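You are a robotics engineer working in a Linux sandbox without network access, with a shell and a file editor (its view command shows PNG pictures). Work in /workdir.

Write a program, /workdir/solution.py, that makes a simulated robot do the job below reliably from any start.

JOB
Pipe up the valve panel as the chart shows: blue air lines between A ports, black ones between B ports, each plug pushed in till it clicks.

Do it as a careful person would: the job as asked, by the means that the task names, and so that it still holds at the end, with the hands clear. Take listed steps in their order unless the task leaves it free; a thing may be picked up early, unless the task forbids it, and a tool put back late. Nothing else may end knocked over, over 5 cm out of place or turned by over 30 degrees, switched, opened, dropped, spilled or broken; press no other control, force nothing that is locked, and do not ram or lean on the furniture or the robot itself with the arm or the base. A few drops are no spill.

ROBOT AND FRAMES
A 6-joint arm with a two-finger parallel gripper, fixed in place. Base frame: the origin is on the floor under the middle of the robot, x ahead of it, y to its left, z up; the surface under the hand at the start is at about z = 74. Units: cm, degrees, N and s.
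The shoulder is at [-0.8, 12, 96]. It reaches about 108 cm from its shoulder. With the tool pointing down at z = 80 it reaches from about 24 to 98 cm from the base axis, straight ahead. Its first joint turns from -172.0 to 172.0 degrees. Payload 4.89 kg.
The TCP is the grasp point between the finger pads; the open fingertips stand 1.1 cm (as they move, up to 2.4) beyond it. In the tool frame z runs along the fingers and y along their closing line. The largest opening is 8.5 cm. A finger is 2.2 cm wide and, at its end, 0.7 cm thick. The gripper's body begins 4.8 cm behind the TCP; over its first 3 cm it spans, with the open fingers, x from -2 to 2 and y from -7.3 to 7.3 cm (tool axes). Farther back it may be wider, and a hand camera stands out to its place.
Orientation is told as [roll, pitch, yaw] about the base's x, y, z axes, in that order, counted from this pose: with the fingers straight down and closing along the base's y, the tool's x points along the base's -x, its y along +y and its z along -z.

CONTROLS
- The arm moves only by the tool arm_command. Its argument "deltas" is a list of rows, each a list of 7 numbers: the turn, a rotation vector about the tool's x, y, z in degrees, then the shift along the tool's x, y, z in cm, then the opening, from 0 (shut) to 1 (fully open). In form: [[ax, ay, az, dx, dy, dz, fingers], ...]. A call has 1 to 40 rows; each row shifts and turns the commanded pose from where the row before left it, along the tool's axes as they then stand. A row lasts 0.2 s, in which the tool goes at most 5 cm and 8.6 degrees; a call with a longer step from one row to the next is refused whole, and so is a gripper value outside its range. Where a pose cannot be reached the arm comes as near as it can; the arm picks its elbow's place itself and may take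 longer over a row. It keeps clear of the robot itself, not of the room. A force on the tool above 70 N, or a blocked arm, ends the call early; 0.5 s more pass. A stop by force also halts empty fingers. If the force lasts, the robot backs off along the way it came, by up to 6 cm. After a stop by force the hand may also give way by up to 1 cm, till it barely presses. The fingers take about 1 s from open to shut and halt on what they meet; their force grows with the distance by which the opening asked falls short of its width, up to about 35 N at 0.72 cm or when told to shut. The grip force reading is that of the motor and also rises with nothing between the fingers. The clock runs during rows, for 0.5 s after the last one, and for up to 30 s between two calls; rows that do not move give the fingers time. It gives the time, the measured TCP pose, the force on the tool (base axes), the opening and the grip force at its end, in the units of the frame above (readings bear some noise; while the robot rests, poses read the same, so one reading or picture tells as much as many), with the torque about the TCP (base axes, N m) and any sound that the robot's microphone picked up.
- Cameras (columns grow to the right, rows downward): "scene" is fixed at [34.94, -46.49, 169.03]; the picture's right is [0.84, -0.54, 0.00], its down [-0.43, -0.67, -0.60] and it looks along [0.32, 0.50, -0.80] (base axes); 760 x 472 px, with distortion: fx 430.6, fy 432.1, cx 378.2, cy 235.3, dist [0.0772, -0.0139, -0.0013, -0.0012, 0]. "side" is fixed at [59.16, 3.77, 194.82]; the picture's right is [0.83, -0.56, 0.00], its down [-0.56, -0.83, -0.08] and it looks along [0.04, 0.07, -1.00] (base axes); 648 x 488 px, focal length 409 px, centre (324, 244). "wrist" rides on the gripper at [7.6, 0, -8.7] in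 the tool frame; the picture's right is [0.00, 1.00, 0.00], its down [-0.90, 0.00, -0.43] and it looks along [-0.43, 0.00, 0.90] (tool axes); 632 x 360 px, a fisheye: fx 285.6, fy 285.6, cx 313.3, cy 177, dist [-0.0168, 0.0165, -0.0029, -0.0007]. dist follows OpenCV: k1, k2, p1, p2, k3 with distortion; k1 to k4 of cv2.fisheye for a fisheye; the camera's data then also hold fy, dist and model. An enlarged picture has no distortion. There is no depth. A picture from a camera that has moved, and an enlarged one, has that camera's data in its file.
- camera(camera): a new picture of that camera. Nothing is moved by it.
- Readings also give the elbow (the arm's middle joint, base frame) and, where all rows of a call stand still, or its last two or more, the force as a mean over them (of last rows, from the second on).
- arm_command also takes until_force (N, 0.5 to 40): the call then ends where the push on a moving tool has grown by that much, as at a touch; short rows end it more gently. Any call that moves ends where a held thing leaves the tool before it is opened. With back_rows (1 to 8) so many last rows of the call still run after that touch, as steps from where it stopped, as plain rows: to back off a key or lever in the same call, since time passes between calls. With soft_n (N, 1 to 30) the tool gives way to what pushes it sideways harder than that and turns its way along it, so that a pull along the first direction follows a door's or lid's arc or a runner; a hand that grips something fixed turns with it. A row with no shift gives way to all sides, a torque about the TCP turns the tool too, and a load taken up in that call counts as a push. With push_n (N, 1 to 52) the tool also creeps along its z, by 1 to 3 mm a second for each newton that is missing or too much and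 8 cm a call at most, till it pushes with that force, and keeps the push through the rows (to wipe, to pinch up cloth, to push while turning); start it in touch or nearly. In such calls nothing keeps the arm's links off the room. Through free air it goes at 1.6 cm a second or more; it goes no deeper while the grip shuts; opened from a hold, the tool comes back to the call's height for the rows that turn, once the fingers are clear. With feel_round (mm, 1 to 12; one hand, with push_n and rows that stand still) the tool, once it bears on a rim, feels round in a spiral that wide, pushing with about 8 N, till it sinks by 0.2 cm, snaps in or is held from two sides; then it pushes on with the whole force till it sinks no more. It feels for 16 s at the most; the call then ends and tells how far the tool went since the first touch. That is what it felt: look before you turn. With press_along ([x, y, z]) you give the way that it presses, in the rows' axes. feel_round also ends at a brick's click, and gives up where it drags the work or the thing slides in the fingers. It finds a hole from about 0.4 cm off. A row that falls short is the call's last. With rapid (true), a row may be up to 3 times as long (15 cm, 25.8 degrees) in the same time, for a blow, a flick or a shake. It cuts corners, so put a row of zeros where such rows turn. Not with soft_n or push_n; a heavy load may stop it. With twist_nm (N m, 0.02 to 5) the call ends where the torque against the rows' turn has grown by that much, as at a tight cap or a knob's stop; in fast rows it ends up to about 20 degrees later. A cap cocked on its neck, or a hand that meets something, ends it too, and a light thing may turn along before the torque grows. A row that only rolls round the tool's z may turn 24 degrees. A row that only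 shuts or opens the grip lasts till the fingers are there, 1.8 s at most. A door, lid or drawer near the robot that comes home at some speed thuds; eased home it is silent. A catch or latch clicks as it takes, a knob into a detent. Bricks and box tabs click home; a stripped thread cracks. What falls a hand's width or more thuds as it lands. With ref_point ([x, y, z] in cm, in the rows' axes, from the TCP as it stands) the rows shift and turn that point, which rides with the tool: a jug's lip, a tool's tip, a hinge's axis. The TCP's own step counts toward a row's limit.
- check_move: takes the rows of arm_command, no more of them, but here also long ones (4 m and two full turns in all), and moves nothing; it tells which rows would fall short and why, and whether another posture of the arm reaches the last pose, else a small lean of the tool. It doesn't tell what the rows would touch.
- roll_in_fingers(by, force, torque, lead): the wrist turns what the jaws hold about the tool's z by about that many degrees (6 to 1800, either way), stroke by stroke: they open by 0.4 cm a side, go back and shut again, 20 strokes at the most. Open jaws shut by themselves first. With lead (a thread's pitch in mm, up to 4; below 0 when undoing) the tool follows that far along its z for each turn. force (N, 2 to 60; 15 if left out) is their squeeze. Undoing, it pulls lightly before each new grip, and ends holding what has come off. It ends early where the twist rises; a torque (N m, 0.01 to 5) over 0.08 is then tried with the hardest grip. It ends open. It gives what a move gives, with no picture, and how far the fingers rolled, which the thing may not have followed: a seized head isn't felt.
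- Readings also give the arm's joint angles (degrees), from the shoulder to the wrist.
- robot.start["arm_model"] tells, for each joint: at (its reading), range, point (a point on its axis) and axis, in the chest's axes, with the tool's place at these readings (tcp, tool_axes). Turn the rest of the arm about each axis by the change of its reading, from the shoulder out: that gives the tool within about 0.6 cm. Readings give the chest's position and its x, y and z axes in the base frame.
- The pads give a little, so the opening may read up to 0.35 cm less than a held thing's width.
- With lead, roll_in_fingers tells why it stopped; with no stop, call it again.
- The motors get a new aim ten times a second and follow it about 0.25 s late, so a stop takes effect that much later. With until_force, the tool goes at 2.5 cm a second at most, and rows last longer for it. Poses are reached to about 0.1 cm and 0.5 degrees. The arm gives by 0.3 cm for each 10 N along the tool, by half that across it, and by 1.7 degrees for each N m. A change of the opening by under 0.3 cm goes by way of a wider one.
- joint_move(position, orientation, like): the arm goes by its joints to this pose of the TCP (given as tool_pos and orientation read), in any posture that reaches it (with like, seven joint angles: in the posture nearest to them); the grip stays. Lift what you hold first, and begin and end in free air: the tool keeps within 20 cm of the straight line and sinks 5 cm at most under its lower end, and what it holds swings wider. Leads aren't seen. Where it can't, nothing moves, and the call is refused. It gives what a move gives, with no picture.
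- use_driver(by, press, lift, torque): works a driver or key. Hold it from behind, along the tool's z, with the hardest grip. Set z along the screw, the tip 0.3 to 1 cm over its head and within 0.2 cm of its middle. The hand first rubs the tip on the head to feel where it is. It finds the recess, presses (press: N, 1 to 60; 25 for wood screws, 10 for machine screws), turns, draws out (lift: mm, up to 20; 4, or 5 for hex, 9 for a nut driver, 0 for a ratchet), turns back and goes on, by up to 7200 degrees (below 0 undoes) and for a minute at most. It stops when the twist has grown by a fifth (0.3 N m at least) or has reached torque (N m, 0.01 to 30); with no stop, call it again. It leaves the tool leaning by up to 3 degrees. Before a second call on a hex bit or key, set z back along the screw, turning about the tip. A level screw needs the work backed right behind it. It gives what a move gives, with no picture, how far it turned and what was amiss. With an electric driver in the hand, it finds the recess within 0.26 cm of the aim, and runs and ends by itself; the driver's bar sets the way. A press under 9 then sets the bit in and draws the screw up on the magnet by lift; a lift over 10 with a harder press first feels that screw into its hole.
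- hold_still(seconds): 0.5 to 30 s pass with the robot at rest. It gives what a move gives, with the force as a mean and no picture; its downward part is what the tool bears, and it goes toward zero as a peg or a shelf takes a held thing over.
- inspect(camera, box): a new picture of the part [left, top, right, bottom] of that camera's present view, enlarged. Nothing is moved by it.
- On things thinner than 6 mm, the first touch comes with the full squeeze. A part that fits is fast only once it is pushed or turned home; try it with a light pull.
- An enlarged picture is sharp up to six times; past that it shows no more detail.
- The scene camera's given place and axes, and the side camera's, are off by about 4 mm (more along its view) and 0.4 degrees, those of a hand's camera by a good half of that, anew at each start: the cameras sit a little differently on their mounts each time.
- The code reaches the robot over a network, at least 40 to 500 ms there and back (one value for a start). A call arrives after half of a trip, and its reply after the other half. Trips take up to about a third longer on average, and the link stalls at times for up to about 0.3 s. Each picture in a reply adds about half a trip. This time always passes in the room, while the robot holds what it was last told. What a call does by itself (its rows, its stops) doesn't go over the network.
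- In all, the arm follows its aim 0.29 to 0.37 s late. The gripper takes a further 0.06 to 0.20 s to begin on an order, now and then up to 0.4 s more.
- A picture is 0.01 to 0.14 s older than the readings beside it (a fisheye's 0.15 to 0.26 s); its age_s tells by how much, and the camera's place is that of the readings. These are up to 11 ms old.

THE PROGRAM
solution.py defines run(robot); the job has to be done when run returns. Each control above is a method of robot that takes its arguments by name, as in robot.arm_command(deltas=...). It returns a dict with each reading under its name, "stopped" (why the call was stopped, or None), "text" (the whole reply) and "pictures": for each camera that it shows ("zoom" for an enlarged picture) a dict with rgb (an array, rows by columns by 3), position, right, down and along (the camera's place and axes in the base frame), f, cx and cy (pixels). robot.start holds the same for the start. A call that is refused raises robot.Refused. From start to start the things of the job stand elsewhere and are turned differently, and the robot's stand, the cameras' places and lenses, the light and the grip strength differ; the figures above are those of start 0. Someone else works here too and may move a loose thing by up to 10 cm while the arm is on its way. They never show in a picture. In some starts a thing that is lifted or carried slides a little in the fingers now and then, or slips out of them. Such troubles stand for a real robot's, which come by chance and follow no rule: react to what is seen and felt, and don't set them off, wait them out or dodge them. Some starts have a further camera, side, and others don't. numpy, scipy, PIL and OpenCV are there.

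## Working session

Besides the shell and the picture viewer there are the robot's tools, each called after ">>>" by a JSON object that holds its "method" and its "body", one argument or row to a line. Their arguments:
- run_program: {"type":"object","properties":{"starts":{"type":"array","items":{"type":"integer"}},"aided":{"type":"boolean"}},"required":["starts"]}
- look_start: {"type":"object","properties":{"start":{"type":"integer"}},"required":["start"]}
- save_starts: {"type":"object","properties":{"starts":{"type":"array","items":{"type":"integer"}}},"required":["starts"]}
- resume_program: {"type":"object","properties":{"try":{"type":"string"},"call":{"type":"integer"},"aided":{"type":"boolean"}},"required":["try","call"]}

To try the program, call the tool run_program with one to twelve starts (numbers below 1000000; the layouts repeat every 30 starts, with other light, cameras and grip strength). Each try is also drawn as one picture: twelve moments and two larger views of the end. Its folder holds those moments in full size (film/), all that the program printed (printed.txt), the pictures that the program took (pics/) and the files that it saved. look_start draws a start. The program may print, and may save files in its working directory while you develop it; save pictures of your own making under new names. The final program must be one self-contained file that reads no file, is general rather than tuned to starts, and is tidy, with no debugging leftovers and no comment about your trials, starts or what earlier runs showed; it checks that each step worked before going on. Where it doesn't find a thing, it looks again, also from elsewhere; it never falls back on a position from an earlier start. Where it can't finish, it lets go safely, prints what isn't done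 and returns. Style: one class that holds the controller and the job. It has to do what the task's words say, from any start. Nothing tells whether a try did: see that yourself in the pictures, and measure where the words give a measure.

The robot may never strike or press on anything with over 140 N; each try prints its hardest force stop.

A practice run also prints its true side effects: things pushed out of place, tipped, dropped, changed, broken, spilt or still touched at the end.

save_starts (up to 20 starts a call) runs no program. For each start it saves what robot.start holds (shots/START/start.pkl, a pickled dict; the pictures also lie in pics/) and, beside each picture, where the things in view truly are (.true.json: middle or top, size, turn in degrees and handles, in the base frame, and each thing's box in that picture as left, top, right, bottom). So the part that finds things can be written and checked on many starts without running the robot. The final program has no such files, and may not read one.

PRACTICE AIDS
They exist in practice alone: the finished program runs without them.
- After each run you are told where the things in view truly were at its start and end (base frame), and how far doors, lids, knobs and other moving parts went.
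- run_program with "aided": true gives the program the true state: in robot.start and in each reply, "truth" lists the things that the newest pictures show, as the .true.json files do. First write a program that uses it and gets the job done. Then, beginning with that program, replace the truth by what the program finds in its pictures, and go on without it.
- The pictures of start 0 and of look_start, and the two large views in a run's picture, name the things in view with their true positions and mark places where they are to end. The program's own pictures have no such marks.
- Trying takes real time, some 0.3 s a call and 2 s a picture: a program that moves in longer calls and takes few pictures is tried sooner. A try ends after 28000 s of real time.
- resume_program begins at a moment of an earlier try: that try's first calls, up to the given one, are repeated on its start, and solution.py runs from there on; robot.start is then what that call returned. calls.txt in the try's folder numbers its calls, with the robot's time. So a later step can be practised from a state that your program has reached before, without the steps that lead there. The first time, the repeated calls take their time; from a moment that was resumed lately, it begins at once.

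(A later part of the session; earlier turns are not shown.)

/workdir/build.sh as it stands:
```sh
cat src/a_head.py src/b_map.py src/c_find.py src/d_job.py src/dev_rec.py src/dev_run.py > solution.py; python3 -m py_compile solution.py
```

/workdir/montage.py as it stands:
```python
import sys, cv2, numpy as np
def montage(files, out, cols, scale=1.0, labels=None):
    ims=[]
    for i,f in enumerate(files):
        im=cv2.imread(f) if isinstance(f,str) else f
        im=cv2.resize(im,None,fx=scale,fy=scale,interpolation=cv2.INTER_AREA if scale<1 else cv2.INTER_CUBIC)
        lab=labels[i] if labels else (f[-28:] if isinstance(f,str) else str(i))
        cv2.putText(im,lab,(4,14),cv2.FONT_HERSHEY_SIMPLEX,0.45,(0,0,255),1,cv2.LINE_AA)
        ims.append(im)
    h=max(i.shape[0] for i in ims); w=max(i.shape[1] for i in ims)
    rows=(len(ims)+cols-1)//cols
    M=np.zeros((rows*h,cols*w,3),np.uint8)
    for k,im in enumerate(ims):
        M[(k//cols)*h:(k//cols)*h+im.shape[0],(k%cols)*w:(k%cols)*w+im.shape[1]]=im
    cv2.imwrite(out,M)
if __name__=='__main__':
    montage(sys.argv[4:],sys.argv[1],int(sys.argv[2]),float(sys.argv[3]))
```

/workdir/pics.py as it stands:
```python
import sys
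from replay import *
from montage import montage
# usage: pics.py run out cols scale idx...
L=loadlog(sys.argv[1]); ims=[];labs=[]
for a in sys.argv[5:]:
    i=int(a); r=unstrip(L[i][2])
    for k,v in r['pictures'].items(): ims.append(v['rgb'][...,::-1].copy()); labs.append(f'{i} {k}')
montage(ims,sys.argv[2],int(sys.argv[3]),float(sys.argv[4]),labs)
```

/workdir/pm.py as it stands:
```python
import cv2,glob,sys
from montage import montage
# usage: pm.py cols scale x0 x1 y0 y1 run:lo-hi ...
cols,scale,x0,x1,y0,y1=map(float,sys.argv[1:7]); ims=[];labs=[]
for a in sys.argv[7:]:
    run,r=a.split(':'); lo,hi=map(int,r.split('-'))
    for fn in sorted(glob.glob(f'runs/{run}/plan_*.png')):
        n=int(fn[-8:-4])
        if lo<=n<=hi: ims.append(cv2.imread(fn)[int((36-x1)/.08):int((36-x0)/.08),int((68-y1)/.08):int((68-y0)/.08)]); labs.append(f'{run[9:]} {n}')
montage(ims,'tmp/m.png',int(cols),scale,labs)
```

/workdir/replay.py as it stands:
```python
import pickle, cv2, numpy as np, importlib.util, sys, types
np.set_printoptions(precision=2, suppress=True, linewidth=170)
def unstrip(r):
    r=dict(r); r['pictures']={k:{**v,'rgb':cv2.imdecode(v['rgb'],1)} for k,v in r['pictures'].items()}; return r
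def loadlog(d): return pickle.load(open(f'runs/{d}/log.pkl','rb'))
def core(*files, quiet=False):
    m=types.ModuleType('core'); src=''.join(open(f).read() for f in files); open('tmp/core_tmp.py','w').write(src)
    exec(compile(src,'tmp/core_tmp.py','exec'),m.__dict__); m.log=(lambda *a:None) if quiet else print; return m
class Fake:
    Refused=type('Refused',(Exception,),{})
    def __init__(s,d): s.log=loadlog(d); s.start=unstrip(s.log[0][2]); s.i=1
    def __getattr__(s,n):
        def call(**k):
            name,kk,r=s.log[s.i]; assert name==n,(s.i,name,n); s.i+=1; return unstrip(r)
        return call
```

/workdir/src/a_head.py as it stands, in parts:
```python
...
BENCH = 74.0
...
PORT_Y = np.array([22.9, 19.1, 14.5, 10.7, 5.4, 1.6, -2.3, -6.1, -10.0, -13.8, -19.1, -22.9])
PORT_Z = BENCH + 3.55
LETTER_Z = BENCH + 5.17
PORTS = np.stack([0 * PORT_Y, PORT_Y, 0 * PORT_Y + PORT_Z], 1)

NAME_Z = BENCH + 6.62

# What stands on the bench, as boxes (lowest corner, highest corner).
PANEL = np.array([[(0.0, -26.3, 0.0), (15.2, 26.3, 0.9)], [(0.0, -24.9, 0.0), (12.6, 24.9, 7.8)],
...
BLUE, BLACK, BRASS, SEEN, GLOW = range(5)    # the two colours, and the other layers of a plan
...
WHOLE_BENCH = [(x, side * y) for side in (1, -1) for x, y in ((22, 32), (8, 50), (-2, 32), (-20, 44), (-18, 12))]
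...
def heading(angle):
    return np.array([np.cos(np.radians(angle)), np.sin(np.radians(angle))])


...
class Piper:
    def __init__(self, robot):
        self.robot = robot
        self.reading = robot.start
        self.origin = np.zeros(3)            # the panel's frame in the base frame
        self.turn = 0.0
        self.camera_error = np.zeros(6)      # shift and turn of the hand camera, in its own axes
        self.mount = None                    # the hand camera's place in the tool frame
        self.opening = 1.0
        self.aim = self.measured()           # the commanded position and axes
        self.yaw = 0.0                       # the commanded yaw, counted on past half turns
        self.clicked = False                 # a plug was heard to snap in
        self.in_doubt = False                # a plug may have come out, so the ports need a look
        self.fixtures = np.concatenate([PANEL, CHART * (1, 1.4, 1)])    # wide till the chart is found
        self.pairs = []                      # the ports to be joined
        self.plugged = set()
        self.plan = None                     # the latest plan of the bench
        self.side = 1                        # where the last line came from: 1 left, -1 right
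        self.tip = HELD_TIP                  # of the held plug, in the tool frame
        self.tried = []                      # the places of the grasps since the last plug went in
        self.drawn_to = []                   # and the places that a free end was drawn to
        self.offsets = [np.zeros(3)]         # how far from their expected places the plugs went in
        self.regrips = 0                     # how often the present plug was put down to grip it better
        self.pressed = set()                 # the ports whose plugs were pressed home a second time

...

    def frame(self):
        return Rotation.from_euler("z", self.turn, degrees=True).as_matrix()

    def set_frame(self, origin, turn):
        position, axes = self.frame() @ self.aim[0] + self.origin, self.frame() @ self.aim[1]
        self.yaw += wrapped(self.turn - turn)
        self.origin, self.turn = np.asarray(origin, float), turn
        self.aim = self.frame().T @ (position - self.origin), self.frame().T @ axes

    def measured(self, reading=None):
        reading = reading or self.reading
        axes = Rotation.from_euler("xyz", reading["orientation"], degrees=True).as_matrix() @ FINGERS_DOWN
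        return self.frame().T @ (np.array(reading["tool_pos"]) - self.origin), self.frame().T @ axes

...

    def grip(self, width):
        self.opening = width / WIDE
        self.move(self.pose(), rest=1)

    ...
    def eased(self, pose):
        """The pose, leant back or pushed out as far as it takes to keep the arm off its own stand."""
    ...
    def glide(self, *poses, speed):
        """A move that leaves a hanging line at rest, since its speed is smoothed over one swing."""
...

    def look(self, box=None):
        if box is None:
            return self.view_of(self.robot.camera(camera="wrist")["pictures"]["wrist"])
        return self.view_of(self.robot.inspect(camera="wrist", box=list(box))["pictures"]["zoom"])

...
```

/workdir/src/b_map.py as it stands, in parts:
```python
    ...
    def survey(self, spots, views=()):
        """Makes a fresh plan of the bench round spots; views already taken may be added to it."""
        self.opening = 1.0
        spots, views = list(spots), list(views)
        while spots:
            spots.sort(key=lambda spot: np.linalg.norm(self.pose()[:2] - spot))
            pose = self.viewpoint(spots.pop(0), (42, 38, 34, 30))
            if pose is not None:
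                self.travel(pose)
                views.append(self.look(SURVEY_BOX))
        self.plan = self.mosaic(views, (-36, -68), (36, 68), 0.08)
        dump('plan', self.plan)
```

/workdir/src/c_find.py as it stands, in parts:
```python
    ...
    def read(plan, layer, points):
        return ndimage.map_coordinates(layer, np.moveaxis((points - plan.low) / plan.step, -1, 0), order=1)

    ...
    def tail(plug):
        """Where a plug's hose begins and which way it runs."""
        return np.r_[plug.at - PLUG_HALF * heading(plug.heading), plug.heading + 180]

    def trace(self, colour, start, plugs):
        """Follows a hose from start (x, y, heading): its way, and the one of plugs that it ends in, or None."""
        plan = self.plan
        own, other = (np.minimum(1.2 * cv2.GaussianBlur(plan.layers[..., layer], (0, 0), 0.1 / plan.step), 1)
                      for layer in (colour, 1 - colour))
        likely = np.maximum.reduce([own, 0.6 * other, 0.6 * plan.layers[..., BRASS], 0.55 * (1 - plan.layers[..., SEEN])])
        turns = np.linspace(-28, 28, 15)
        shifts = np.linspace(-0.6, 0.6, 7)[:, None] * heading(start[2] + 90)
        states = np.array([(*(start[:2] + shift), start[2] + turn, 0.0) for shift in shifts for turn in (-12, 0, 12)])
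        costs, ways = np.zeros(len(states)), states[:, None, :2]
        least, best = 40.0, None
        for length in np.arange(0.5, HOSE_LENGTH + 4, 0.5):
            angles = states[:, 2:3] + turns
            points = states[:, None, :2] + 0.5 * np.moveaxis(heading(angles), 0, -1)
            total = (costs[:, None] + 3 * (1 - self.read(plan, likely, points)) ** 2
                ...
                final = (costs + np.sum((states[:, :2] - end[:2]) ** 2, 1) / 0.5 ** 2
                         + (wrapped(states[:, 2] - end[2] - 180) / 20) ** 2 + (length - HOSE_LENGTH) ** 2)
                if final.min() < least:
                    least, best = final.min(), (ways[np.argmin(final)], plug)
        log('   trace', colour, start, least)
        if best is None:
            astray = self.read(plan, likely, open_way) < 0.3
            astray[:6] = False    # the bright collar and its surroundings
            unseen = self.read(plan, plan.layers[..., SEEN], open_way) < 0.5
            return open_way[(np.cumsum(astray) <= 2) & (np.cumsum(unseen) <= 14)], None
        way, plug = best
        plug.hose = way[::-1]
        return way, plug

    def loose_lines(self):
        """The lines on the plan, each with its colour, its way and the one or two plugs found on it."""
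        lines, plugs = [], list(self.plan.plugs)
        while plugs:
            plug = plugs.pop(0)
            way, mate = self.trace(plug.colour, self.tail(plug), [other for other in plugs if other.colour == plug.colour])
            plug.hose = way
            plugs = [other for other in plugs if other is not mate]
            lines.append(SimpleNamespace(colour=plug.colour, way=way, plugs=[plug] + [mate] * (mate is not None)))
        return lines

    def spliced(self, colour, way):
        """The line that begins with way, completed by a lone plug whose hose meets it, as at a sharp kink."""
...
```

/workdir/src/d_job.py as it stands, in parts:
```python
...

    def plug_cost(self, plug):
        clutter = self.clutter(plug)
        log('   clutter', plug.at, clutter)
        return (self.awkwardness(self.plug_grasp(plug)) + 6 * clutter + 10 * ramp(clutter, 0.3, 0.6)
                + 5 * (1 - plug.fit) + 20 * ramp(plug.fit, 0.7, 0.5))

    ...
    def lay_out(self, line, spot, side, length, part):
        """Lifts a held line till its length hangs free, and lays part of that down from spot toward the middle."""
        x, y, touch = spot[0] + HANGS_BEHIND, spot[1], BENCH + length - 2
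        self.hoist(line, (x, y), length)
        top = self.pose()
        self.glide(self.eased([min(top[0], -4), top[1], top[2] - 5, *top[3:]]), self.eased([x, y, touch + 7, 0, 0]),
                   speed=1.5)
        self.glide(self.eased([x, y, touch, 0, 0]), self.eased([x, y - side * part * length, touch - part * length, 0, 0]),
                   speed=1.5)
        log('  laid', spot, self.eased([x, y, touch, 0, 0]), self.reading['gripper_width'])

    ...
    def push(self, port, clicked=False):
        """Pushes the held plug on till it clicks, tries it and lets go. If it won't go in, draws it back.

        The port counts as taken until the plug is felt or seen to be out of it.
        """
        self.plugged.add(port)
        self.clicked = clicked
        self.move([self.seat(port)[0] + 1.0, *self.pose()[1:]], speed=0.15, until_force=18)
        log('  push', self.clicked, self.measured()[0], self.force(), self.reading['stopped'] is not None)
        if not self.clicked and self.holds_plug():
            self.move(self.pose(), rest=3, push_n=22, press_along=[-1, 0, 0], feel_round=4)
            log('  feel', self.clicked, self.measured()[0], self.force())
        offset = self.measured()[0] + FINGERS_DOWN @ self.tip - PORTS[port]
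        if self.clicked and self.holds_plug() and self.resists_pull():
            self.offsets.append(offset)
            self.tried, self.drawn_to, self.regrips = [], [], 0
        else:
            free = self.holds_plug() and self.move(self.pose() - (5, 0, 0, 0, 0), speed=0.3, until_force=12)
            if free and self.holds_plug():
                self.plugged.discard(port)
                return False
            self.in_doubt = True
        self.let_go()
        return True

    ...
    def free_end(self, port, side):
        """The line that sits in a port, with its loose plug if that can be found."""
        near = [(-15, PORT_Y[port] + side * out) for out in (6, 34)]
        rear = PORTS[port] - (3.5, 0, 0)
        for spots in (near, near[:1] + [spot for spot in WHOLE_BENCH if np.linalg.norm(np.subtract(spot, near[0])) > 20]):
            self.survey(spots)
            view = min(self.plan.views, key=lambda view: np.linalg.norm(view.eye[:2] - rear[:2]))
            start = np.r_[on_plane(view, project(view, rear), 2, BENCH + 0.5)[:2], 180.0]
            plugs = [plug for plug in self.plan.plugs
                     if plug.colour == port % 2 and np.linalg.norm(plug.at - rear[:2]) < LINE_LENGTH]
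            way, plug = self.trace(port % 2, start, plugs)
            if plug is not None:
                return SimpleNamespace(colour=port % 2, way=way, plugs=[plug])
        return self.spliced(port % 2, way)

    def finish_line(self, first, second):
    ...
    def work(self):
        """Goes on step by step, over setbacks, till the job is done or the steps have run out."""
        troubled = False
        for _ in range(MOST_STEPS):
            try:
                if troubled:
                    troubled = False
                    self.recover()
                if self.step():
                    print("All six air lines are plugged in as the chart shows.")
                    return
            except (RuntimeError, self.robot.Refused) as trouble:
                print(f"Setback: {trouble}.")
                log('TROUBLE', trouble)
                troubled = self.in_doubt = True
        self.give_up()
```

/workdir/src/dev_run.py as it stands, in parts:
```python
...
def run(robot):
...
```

```bash
cd /workdir; python3 pm.py 3 0.8 -35 10 -30 50 025_start205:272-295 025_start205:570-573; cp tmp/m.png tmp/m1.png; python3 - <<'E'
from replay import *
L=loadlog('025_start205')
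for i in range(270,294):
    if L[i][0]=='inspect': print(i,np.round(L[i][2]['pictures']['zoom']['position'],0),end='; ')
E
python3 pics.py 025_start205 tmp/m.png 3 0.8 271 273 275 277 279 281; grep -E 'hold' runs/025_start136/log.txt | cut -c1-60 | tr '\n' ';'
```

```text
271 [ 41.  23. 116.]; 273 [ 41.  -5. 116.]; 275 [ 38.  -2. 116.]; 277 [ 41.  23. 116.]; 279 [ 54.  42. 116.]; 281 [ 55.  60. 116.]; 283 [ 36.  54. 116.]; 285 [ 69.  42. 116.]; 287 [ 75. -22. 116.]; 289 [ 64. -40. 116.]; 291 [ 54. -22. 116.]; 293 [ 36. -34. 116.]; [48 0]   hold -1.2800000000000047 0.0;[74 0]   hold -1.2800000000000047 -0.040000000000000036;[105 0]   hold 3.84 0.5;[132 0]   hold 3.552713678800501e-15 0.2200000000000002;[159 0]   hold 0.639999999999997 0.0;[193 0]   hold 3.84 0.56;[218 0]   hold -0.6400000000000041 0.040000000000000036;[243 0]   hold -1.9199999999999982 0.10000000000000009;[279 0]   hold -2.5599999999999987 0.14000000000000012;[319 0]   hold -1.2800000000000047 -0.08000000000000007;[349 0]   hold -1.2799999999999976 0.08000000000000007;[370 0]   hold -0.6400000000000041 -0.08000000000000007;[399 0]   hold 1.9199999999999982 0.48;[425 0]   hold -16.639999999999997 -0.2999999999999998;[450 0]   hold -0.6400000000000041 0.0;[478 0]   hold 2.560000000000006 0.3200000000000003;
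```

View /workdir/tmp/m1.png

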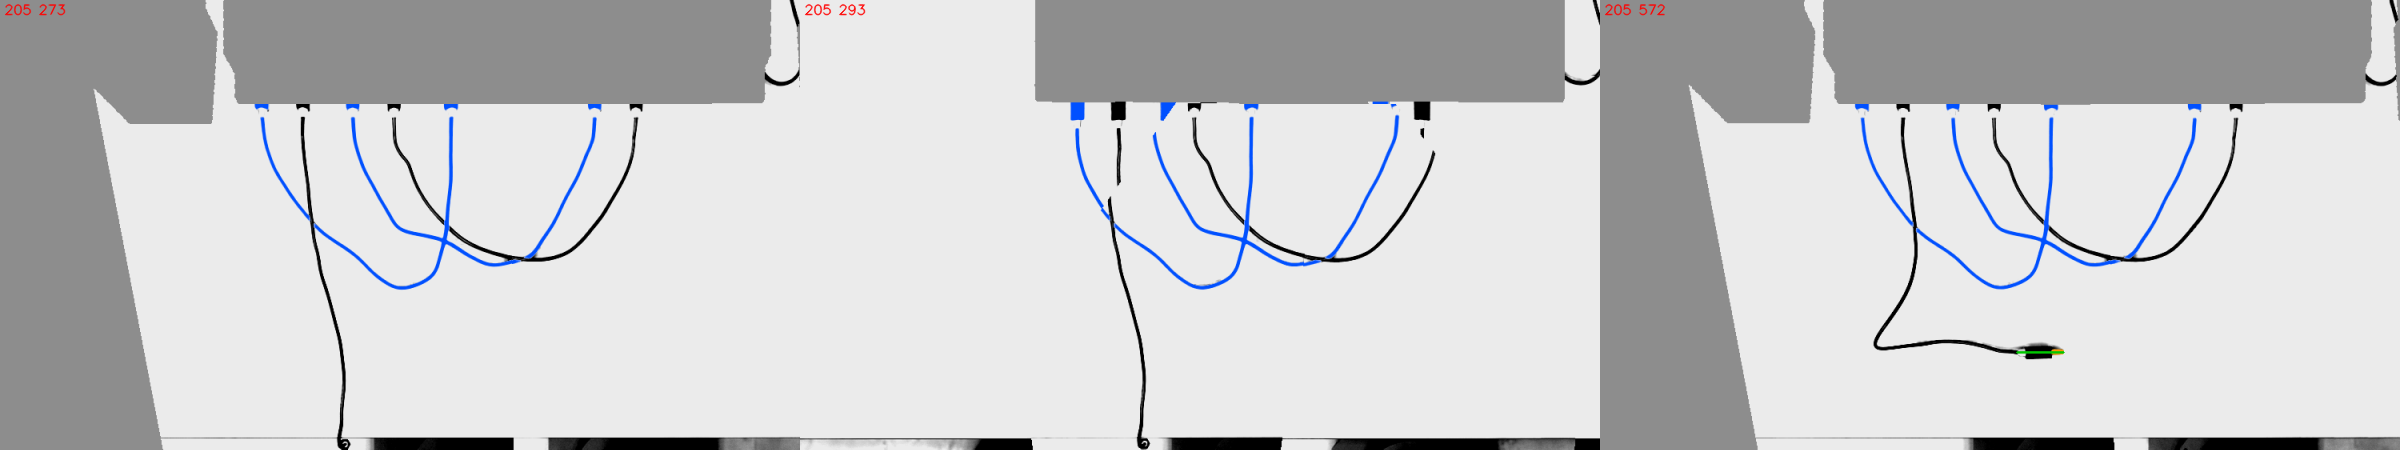

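View /workdir/tmp/m.png

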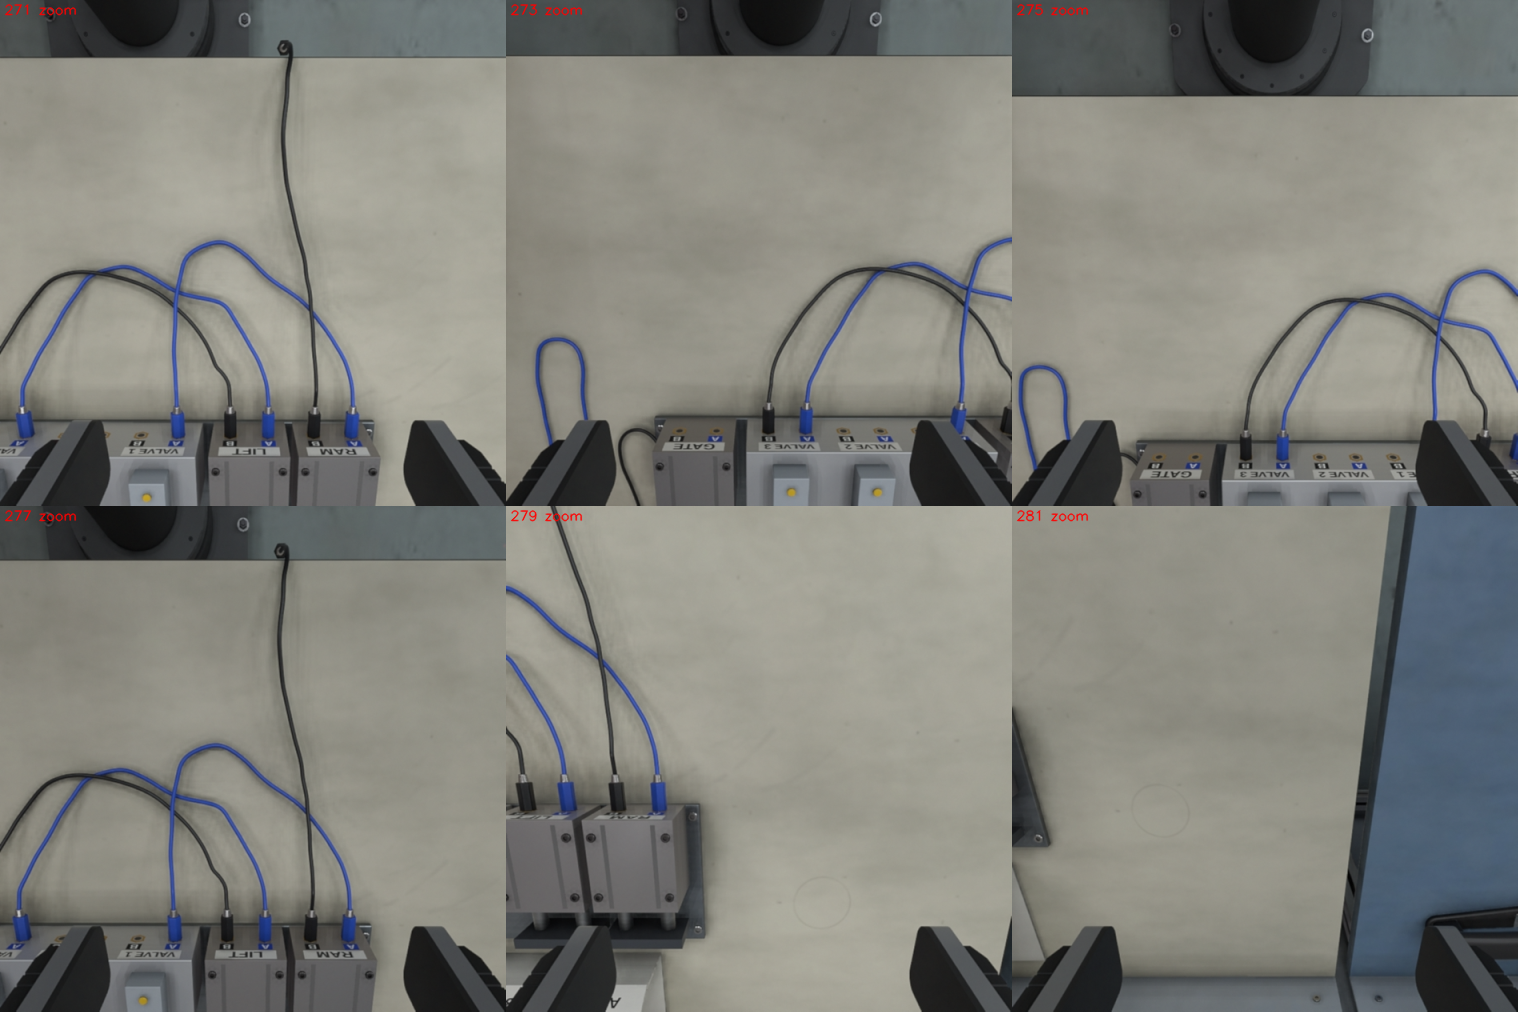

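```bash
cd /workdir; python3 - <<'E'
def sub(fn,a,b):
    s=open(fn).read(); assert s.count(a)==1,(fn,a,s.count(a)); open(fn,'w').write(s.replace(a,b))
A,B,C,D='src/a_head.py','src/b_map.py','src/c_find.py','src/d_job.py'
sub(A,'''        self.pressed = set() ''','''        self.setbacks = 0                    # since the last plug went in
        self.pressed = set() ''')
sub(B,'''        """Makes a fresh plan of the bench round spots; views already taken may be added to it."""
        self.opening = 1.0
        spots, views = list(spots), list(views)
''','''        """Makes a fresh plan of the bench round spots; views already taken may be added to it.

        Where setbacks repeat, it looks from a little elsewhere each time.
        """
        self.opening = 1.0
        spots, views = list(spots + 4 * (self.setbacks > 1) * heading(137 * self.setbacks)), list(views)
''')
sub(D,"self.tried, self.drawn_to, self.regrips = [], [], 0","self.tried, self.drawn_to, self.regrips, self.setbacks = [], [], 0, 0")
sub(D,'''        rear = PORTS[port] - (3.5, 0, 0)
        for spots in (near, near[:1] + [spot for spot in WHOLE_BENCH if np.linalg.norm(np.subtract(spot, near[0])) > 20]):
''','''        far = [spot for spot in WHOLE_BENCH if np.linalg.norm(np.subtract(spot, near[0])) > 20]
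        rear, ways = PORTS[port] - (3.5, 0, 0), []
        for spots in (near, near[:1] + far):
''')
sub(D,'''        return self.spliced(port % 2, way)
''','''            ways.append(way)
        return self.spliced(port % 2, max(ways, key=len))
''')
sub(D,'''                troubled = self.in_doubt = True
''','''                troubled = self.in_doubt = True
                self.setbacks += 1
''')
E
sh build.sh; cat > final.py <<'E'
import re,ast
src=''.join(open(f'src/{n}.py').read() for n in ('a_head','b_map','c_find','d_job'))
out=[l for l in src.split('\n') if not re.match(r'\s*(log|dump)\(',l)]
src='\n'.join(out).rstrip('\n')+'\n\n\ndef run(robot):\n    Piper(robot).work()\n'
ast.parse(src); open('tmp/final.py','w').write(src)
for i,l in enumerate(src.split('\n'),1):
    if len(l)>120: print('long',i,len(l),l.strip()[:60])
tree=ast.parse(src)
names=[n.id for n in ast.walk(tree) if isinstance(n,ast.Name) and isinstance(n.ctx,ast.Load)]+[n.attr for n in ast.walk(tree) if isinstance(n,ast.Attribute) and isinstance(n.ctx,ast.Load)]
for n in ast.walk(tree):
    if isinstance(n,ast.FunctionDef) and n.name not in names and n.name not in('run','__init__'): print('unused def',n.name)
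    if isinstance(n,ast.Name) and isinstance(n.ctx,ast.Store) and n.id not in names and n.id!='_': print('unused name',n.id,n.lineno)
    if isinstance(n,ast.Attribute) and isinstance(n.ctx,ast.Store) and n.attr not in names: print('unused attr',n.attr)
    if isinstance(n,ast.alias) and (n.asname or n.name) not in names: print('unused import',n.name)
    if isinstance(n,ast.FunctionDef):
        loads={x.id for x in ast.walk(n) if isinstance(x,ast.Name) and isinstance(x.ctx,ast.Load)}
        for x in ast.walk(n):
            if isinstance(x,ast.Name) and isinstance(x.ctx,ast.Store) and x.id not in loads and x.id!='_': print('unused local',n.name,x.id)
        for a in n.args.args:
            if a.arg not in loads and a.arg!='self': print('unused arg',n.name,a.arg)
print(len(src.split('\n')),'lines')
E
python3 final.py
```

```text
long 681 122 likely = np.maximum.reduce([own, 0.6 * other, 0.6 * plan.lay
long 720 123 way, mate = self.trace(plug.colour, self.tail(plug), [other 
long 952 123 self.glide(self.eased([x, y, touch, 0, 0]), self.eased([x, y
1235 lines
```

```bash
cd /workdir; python3 - <<'E'
def sub(fn,a,b):
    s=open(fn).read(); assert s.count(a)==1,(fn,a,s.count(a)); open(fn,'w').write(s.replace(a,b))
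A,B,C,D='src/a_head.py','src/b_map.py','src/c_find.py','src/d_job.py'
sub(B,'''        spots, views = list(spots + 4 * (self.setbacks > 1) * heading(137 * self.setbacks)), list(views)
''','''        shift = 4 * heading(137 * self.setbacks) if self.setbacks > 1 else 0
        spots, views = list(np.add(spots, shift)), list(views)
''')
sub(C,'''        likely = np.maximum.reduce([own, 0.6 * other, 0.6 * plan.layers[..., BRASS], 0.55 * (1 - plan.layers[..., SEEN])])
''','''        unseen = 1 - plan.layers[..., SEEN]
        likely = np.maximum.reduce([own, 0.6 * other, 0.6 * plan.layers[..., BRASS], 0.55 * unseen])
''')
sub(C,'''            unseen = self.read(plan, plan.layers[..., SEEN], open_way) < 0.5
            return open_way[(np.cumsum(astray) <= 2) & (np.cumsum(unseen) <= 14)], None
''','''            guessed = self.read(plan, unseen, open_way) > 0.5
            return open_way[(np.cumsum(astray) <= 2) & (np.cumsum(guessed) <= 14)], None
''')
sub(C,'''            way, mate = self.trace(plug.colour, self.tail(plug), [other for other in plugs if other.colour == plug.colour])
''','''            alike = [other for other in plugs if other.colour == plug.colour]
            way, mate = self.trace(plug.colour, self.tail(plug), alike)
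''')
sub(D,'''        self.glide(self.eased([x, y, touch, 0, 0]), self.eased([x, y - side * part * length, touch - part * length, 0, 0]),
                   speed=1.5)
''','''        laid = part * length
        self.glide(self.eased([x, y, touch, 0, 0]), self.eased([x, y - side * laid, touch - laid, 0, 0]), speed=1.5)
''')
sub(D,'''            except (RuntimeError, self.robot.Refused) as trouble:''','''            except (RuntimeError, ValueError, self.robot.Refused) as trouble:''')
sub(A,'''PORTS = np.stack([0 * PORT_Y, PORT_Y, 0 * PORT_Y + PORT_Z], 1)

NAME_Z = BENCH + 6.62
''','''NAME_Z = BENCH + 6.62
PORTS = np.array([(0.0, y, PORT_Z) for y in PORT_Y])
''')
sub(A,'''    def grip(self, width):
''','''    def grip(self, width):
        """Sets the fingers to a width; 0 shuts them on what lies between."""
''')
sub(A,'''    def frame(self):
''','''    def frame(self):
        """The panel's axes (columns) in the base frame."""
''')
sub(A,'''    def set_frame(self, origin, turn):
''','''    def set_frame(self, origin, turn):
        """Takes a new frame for the panel and carries the commanded pose over into it."""
''')
sub(A,'''    def measured(self, reading=None):
''','''    def measured(self, reading=None):
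        """The TCP's position and the tool's axes, as read."""
''')
sub(A,'''    def look(self, box=None):
''','''    def look(self, box=None):
        """A view from the hand camera, whole or enlarged to a box."""
''')
sub(D,'''    def plug_cost(self, plug):
        clutter''','''    def plug_cost(self, plug):
        """What speaks against gripping a plug where it lies."""
        clutter''')
E
sh build.sh; python3 final.py; sed -n '/def choose_line/,$p' tmp/final.py | head -130
```

```text
1243 lines
    def choose_line(self):
        """The easiest loose line to take next, with a plug to grip or else a grasp on its hose."""
        wanted = {pair[0] % 2 for pair in self.pairs if self.plugged.isdisjoint(pair)}
        for spots in (LEFT_SIDE * (1, self.side), LEFT_SIDE * (1, -self.side), WHOLE_BENCH):
            self.survey(spots)
            lines, options = self.loose_lines(), []
            for line in (line for line in lines if line.colour in wanted):
                cost = 4 * self.times_covered(line, lines) + 2 * (len(line.plugs) < 2)
                options += [(cost + self.plug_cost(plug) + plug.at[0] / 20, line, plug, None) for plug in line.plugs]
                hold = self.hose_grasp(line, lambda along: min(along, HOSE_LENGTH - along) / 5)
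                options.append((cost + hold.cost + 7, line, None, hold))
            options = [option for option in options if np.isfinite(option[0])]
            if options:
                return min(options, key=lambda option: option[0])[1:]
        raise RuntimeError("no loose line was found")

    def start_line(self):
        """Takes a loose line and plugs one end in; the middle ports first, while the bench before them is free."""
        line, plug, hold = self.choose_line()
        self.side = 1 if line.plugs[0].at[1] > 0 else -1
        if plug is None:
            self.fetch(line, hold)
            return
        pair = min((pair for pair in self.pairs if pair[0] % 2 == line.colour and self.plugged.isdisjoint(pair)),
                   key=lambda pair: abs(PORT_Y[list(pair)].mean() - 3 * self.side))
        self.survey([(-18, PORT_Y[list(pair)].mean() - 19 * self.side)], self.plan.views)
        options = []
        for side, port in ((1, pair[1]), (-1, pair[0])):
            cost, spot = self.landing(line, side, port)
            options.append((cost + 2 * (side != self.side), side, port, spot))
        _, side, port, spot = min(options, key=lambda option: option[0])
        self.pick(plug)
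        self.lay_out(line, spot, side, LINE_LENGTH, 0.5)
        self.insert(port)

    def free_end(self, port, side):
        """The line that sits in a port, with its loose plug if that can be found."""
        near = [(-15, PORT_Y[port] + side * out) for out in (6, 34)]
        far = [spot for spot in WHOLE_BENCH if np.linalg.norm(np.subtract(spot, near[0])) > 20]
        rear, ways = PORTS[port] - (3.5, 0, 0), []
        for spots in (near, near[:1] + far):
            self.survey(spots)
            view = min(self.plan.views, key=lambda view: np.linalg.norm(view.eye[:2] - rear[:2]))
            start = np.r_[on_plane(view, project(view, rear), 2, BENCH + 0.5)[:2], 180.0]
            plugs = [plug for plug in self.plan.plugs
                     if plug.colour == port % 2 and np.linalg.norm(plug.at - rear[:2]) < LINE_LENGTH]
            way, plug = self.trace(port % 2, start, plugs)
            if plug is not None:
                return SimpleNamespace(colour=port % 2, way=way, plugs=[plug])
            ways.append(way)
        return self.spliced(port % 2, max(ways, key=len))

    def finish_line(self, first, second):
        """Plugs the free end of the line that sits in first into second."""
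        side = np.sign(PORT_Y[second] - PORT_Y[first])
        line = self.free_end(first, side)
        by_plug = self.plug_cost(line.plugs[0]) if line.plugs else np.inf
        self.in_doubt |= not line.plugs
        hold = self.hose_grasp(line, lambda along: max(32 - along, 0) / 2 if along > 13 else np.inf)
        if hold.cost + 9 < by_plug:
            self.draw_in(line, first, side, hold)
            return
        if np.isinf(by_plug):
            raise RuntimeError("the free end of a line can't be reached")
        self.pick(line.plugs[0])
        here = self.pose()
        inward = 0.9 * here[:2] + 0.1 * PORTS[first, :2]
        self.move(lifted(here, 3), self.eased([*inward, BENCH + 12, *here[3:]]), speed=2.5)
        self.insert(second)

    def half_fitted(self):
        """The ports of the line that has one end in, the fitted one first; or None."""
        return next((sorted(pair, key=lambda port: port not in self.plugged) for pair in self.pairs
                     if len(self.plugged.intersection(pair)) == 1), None)

    def undone(self):
        return [pair for pair in self.pairs if not self.plugged.issuperset(pair)]

    def recover(self):
        """After a setback: brings the hand into free air and lays down what it holds."""
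        here = self.pose()
        outward = (here[:3] - self.hub())[:2] / np.linalg.norm((here[:3] - self.hub())[:2])
        rise = np.clip(BENCH + 14 - here[2], 0, 10)
        ways = [here + (*(out * outward), rise, 0, 0) for out in (0, 6, -6, 12)]
        self.move(max(ways, key=lambda pose: min(self.clearance(pose), 3)), speed=2.0, until_force=20)
        if self.opening == 0 and self.reading["gripper_width"] > 0.1:
            self.put_down()
        elif self.opening == 0:
            self.let_go()

    def step(self):
        """Does the next part of the job. True once all is seen to be done."""
        if not self.pairs:
            self.find_panel()
            self.read_chart(self.calibrate())
        elif self.in_doubt or not self.undone():
            return self.check_ports() and not self.undone()
        elif self.half_fitted():
            self.finish_line(*self.half_fitted())
        else:
            self.start_line()
        return False

    def give_up(self):
        """Leaves the hand empty and clear, and tells what isn't done."""
        try:
            self.recover()
        except (RuntimeError, self.robot.Refused):
            self.robot.arm_command(deltas=[[0.0] * 6 + [OPEN / WIDE]])
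        if not self.pairs:
            print("Not done: no line is plugged in, since the panel or its chart could not be made out.")
        for first, second in self.undone():
            print(f"Not done: the line between the {'AB'[first % 2]} ports of blocks {first // 2 + 1} and "
                  f"{second // 2 + 1} from the left.")
        if self.pairs and not self.undone():
            print("Not done: a plug could not be confirmed to be home.")

    def work(self):
        """Goes on step by step, over setbacks, till the job is done or the steps have run out."""
        troubled = False
        for _ in range(MOST_STEPS):
            try:
                if troubled:
                    troubled = False
                    self.recover()
                if self.step():
                    print("All six air lines are plugged in as the chart shows.")
                    return
            except (RuntimeError, ValueError, self.robot.Refused) as trouble:
                print(f"Setback: {trouble}.")
```

```bash
cd /workdir; cat ends.py; ls runs/025_start61 | grep -v -E '^(plan|close)_'; ls runs/025_start61/film; cat runs/0{14,15,16,17,18,20,21,22,25}_*/printed.txt | grep Setback | cut -c1-70 | sort | uniq -c | sort -rn; cp -r src old/src_026; cp tmp/final.py solution.py; grep -n -E 'log\(|dump\(|open\(|pickle|truth' solution.py
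```

```text
import sys,cv2,numpy as np
from montage import montage
ims=[cv2.imread(f'runs/{d}/film.png')[600:,640:] for d in sys.argv[1:]]
montage(ims,'tmp/m.png',3 if len(ims)>4 else 2,0.9,sys.argv[1:])
calls.txt
film
film.png
log.pkl
log.txt
pics
printed.txt
solution.py
00_0s.png
01_27s.png
02_66s.png
03_110s.png
04_147s.png
05_185s.png
06_275s.png
07_349s.png
08_457s.png
09_565s.png
10_744s.png
11_894s.png
     50 Setback: a hose was not caught cleanly.
     21 Setback: a line was caught, or slipped, as it was lifted.
     17 Setback: something lay in the fingers' way to a hose.
     14 Setback: the free end of a line can't be reached.
      7 Setback: a plug was not caught cleanly.
      5 Setback: a move ended early (stopped in row 1: the held thing left the
      2 Setback: a plug that stands out was not caught cleanly.
      1 Setback: the chart could not be read.
      1 Setback: a move ended early (stopped in row 6: the held thing left the
      1 Setback: a move ended early (stopped in row 36: the held thing left th
      1 Setback: a move ended early (stopped in row 2: the force on the tool p
      1 Setback: a move ended early (stopped in row 26: the held thing left th
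119:    level = np.log(rgb.astype(np.float32) + 10.0)
436:        light = np.log(patch.mean(-1) + 10)
579:        level = np.log(sample(view, points) + 8.0)
1082:        rise = ndimage.gaussian_filter1d(np.log(sample(view, strip)[..., 0] + 10).mean(1), 3, order=1)
```

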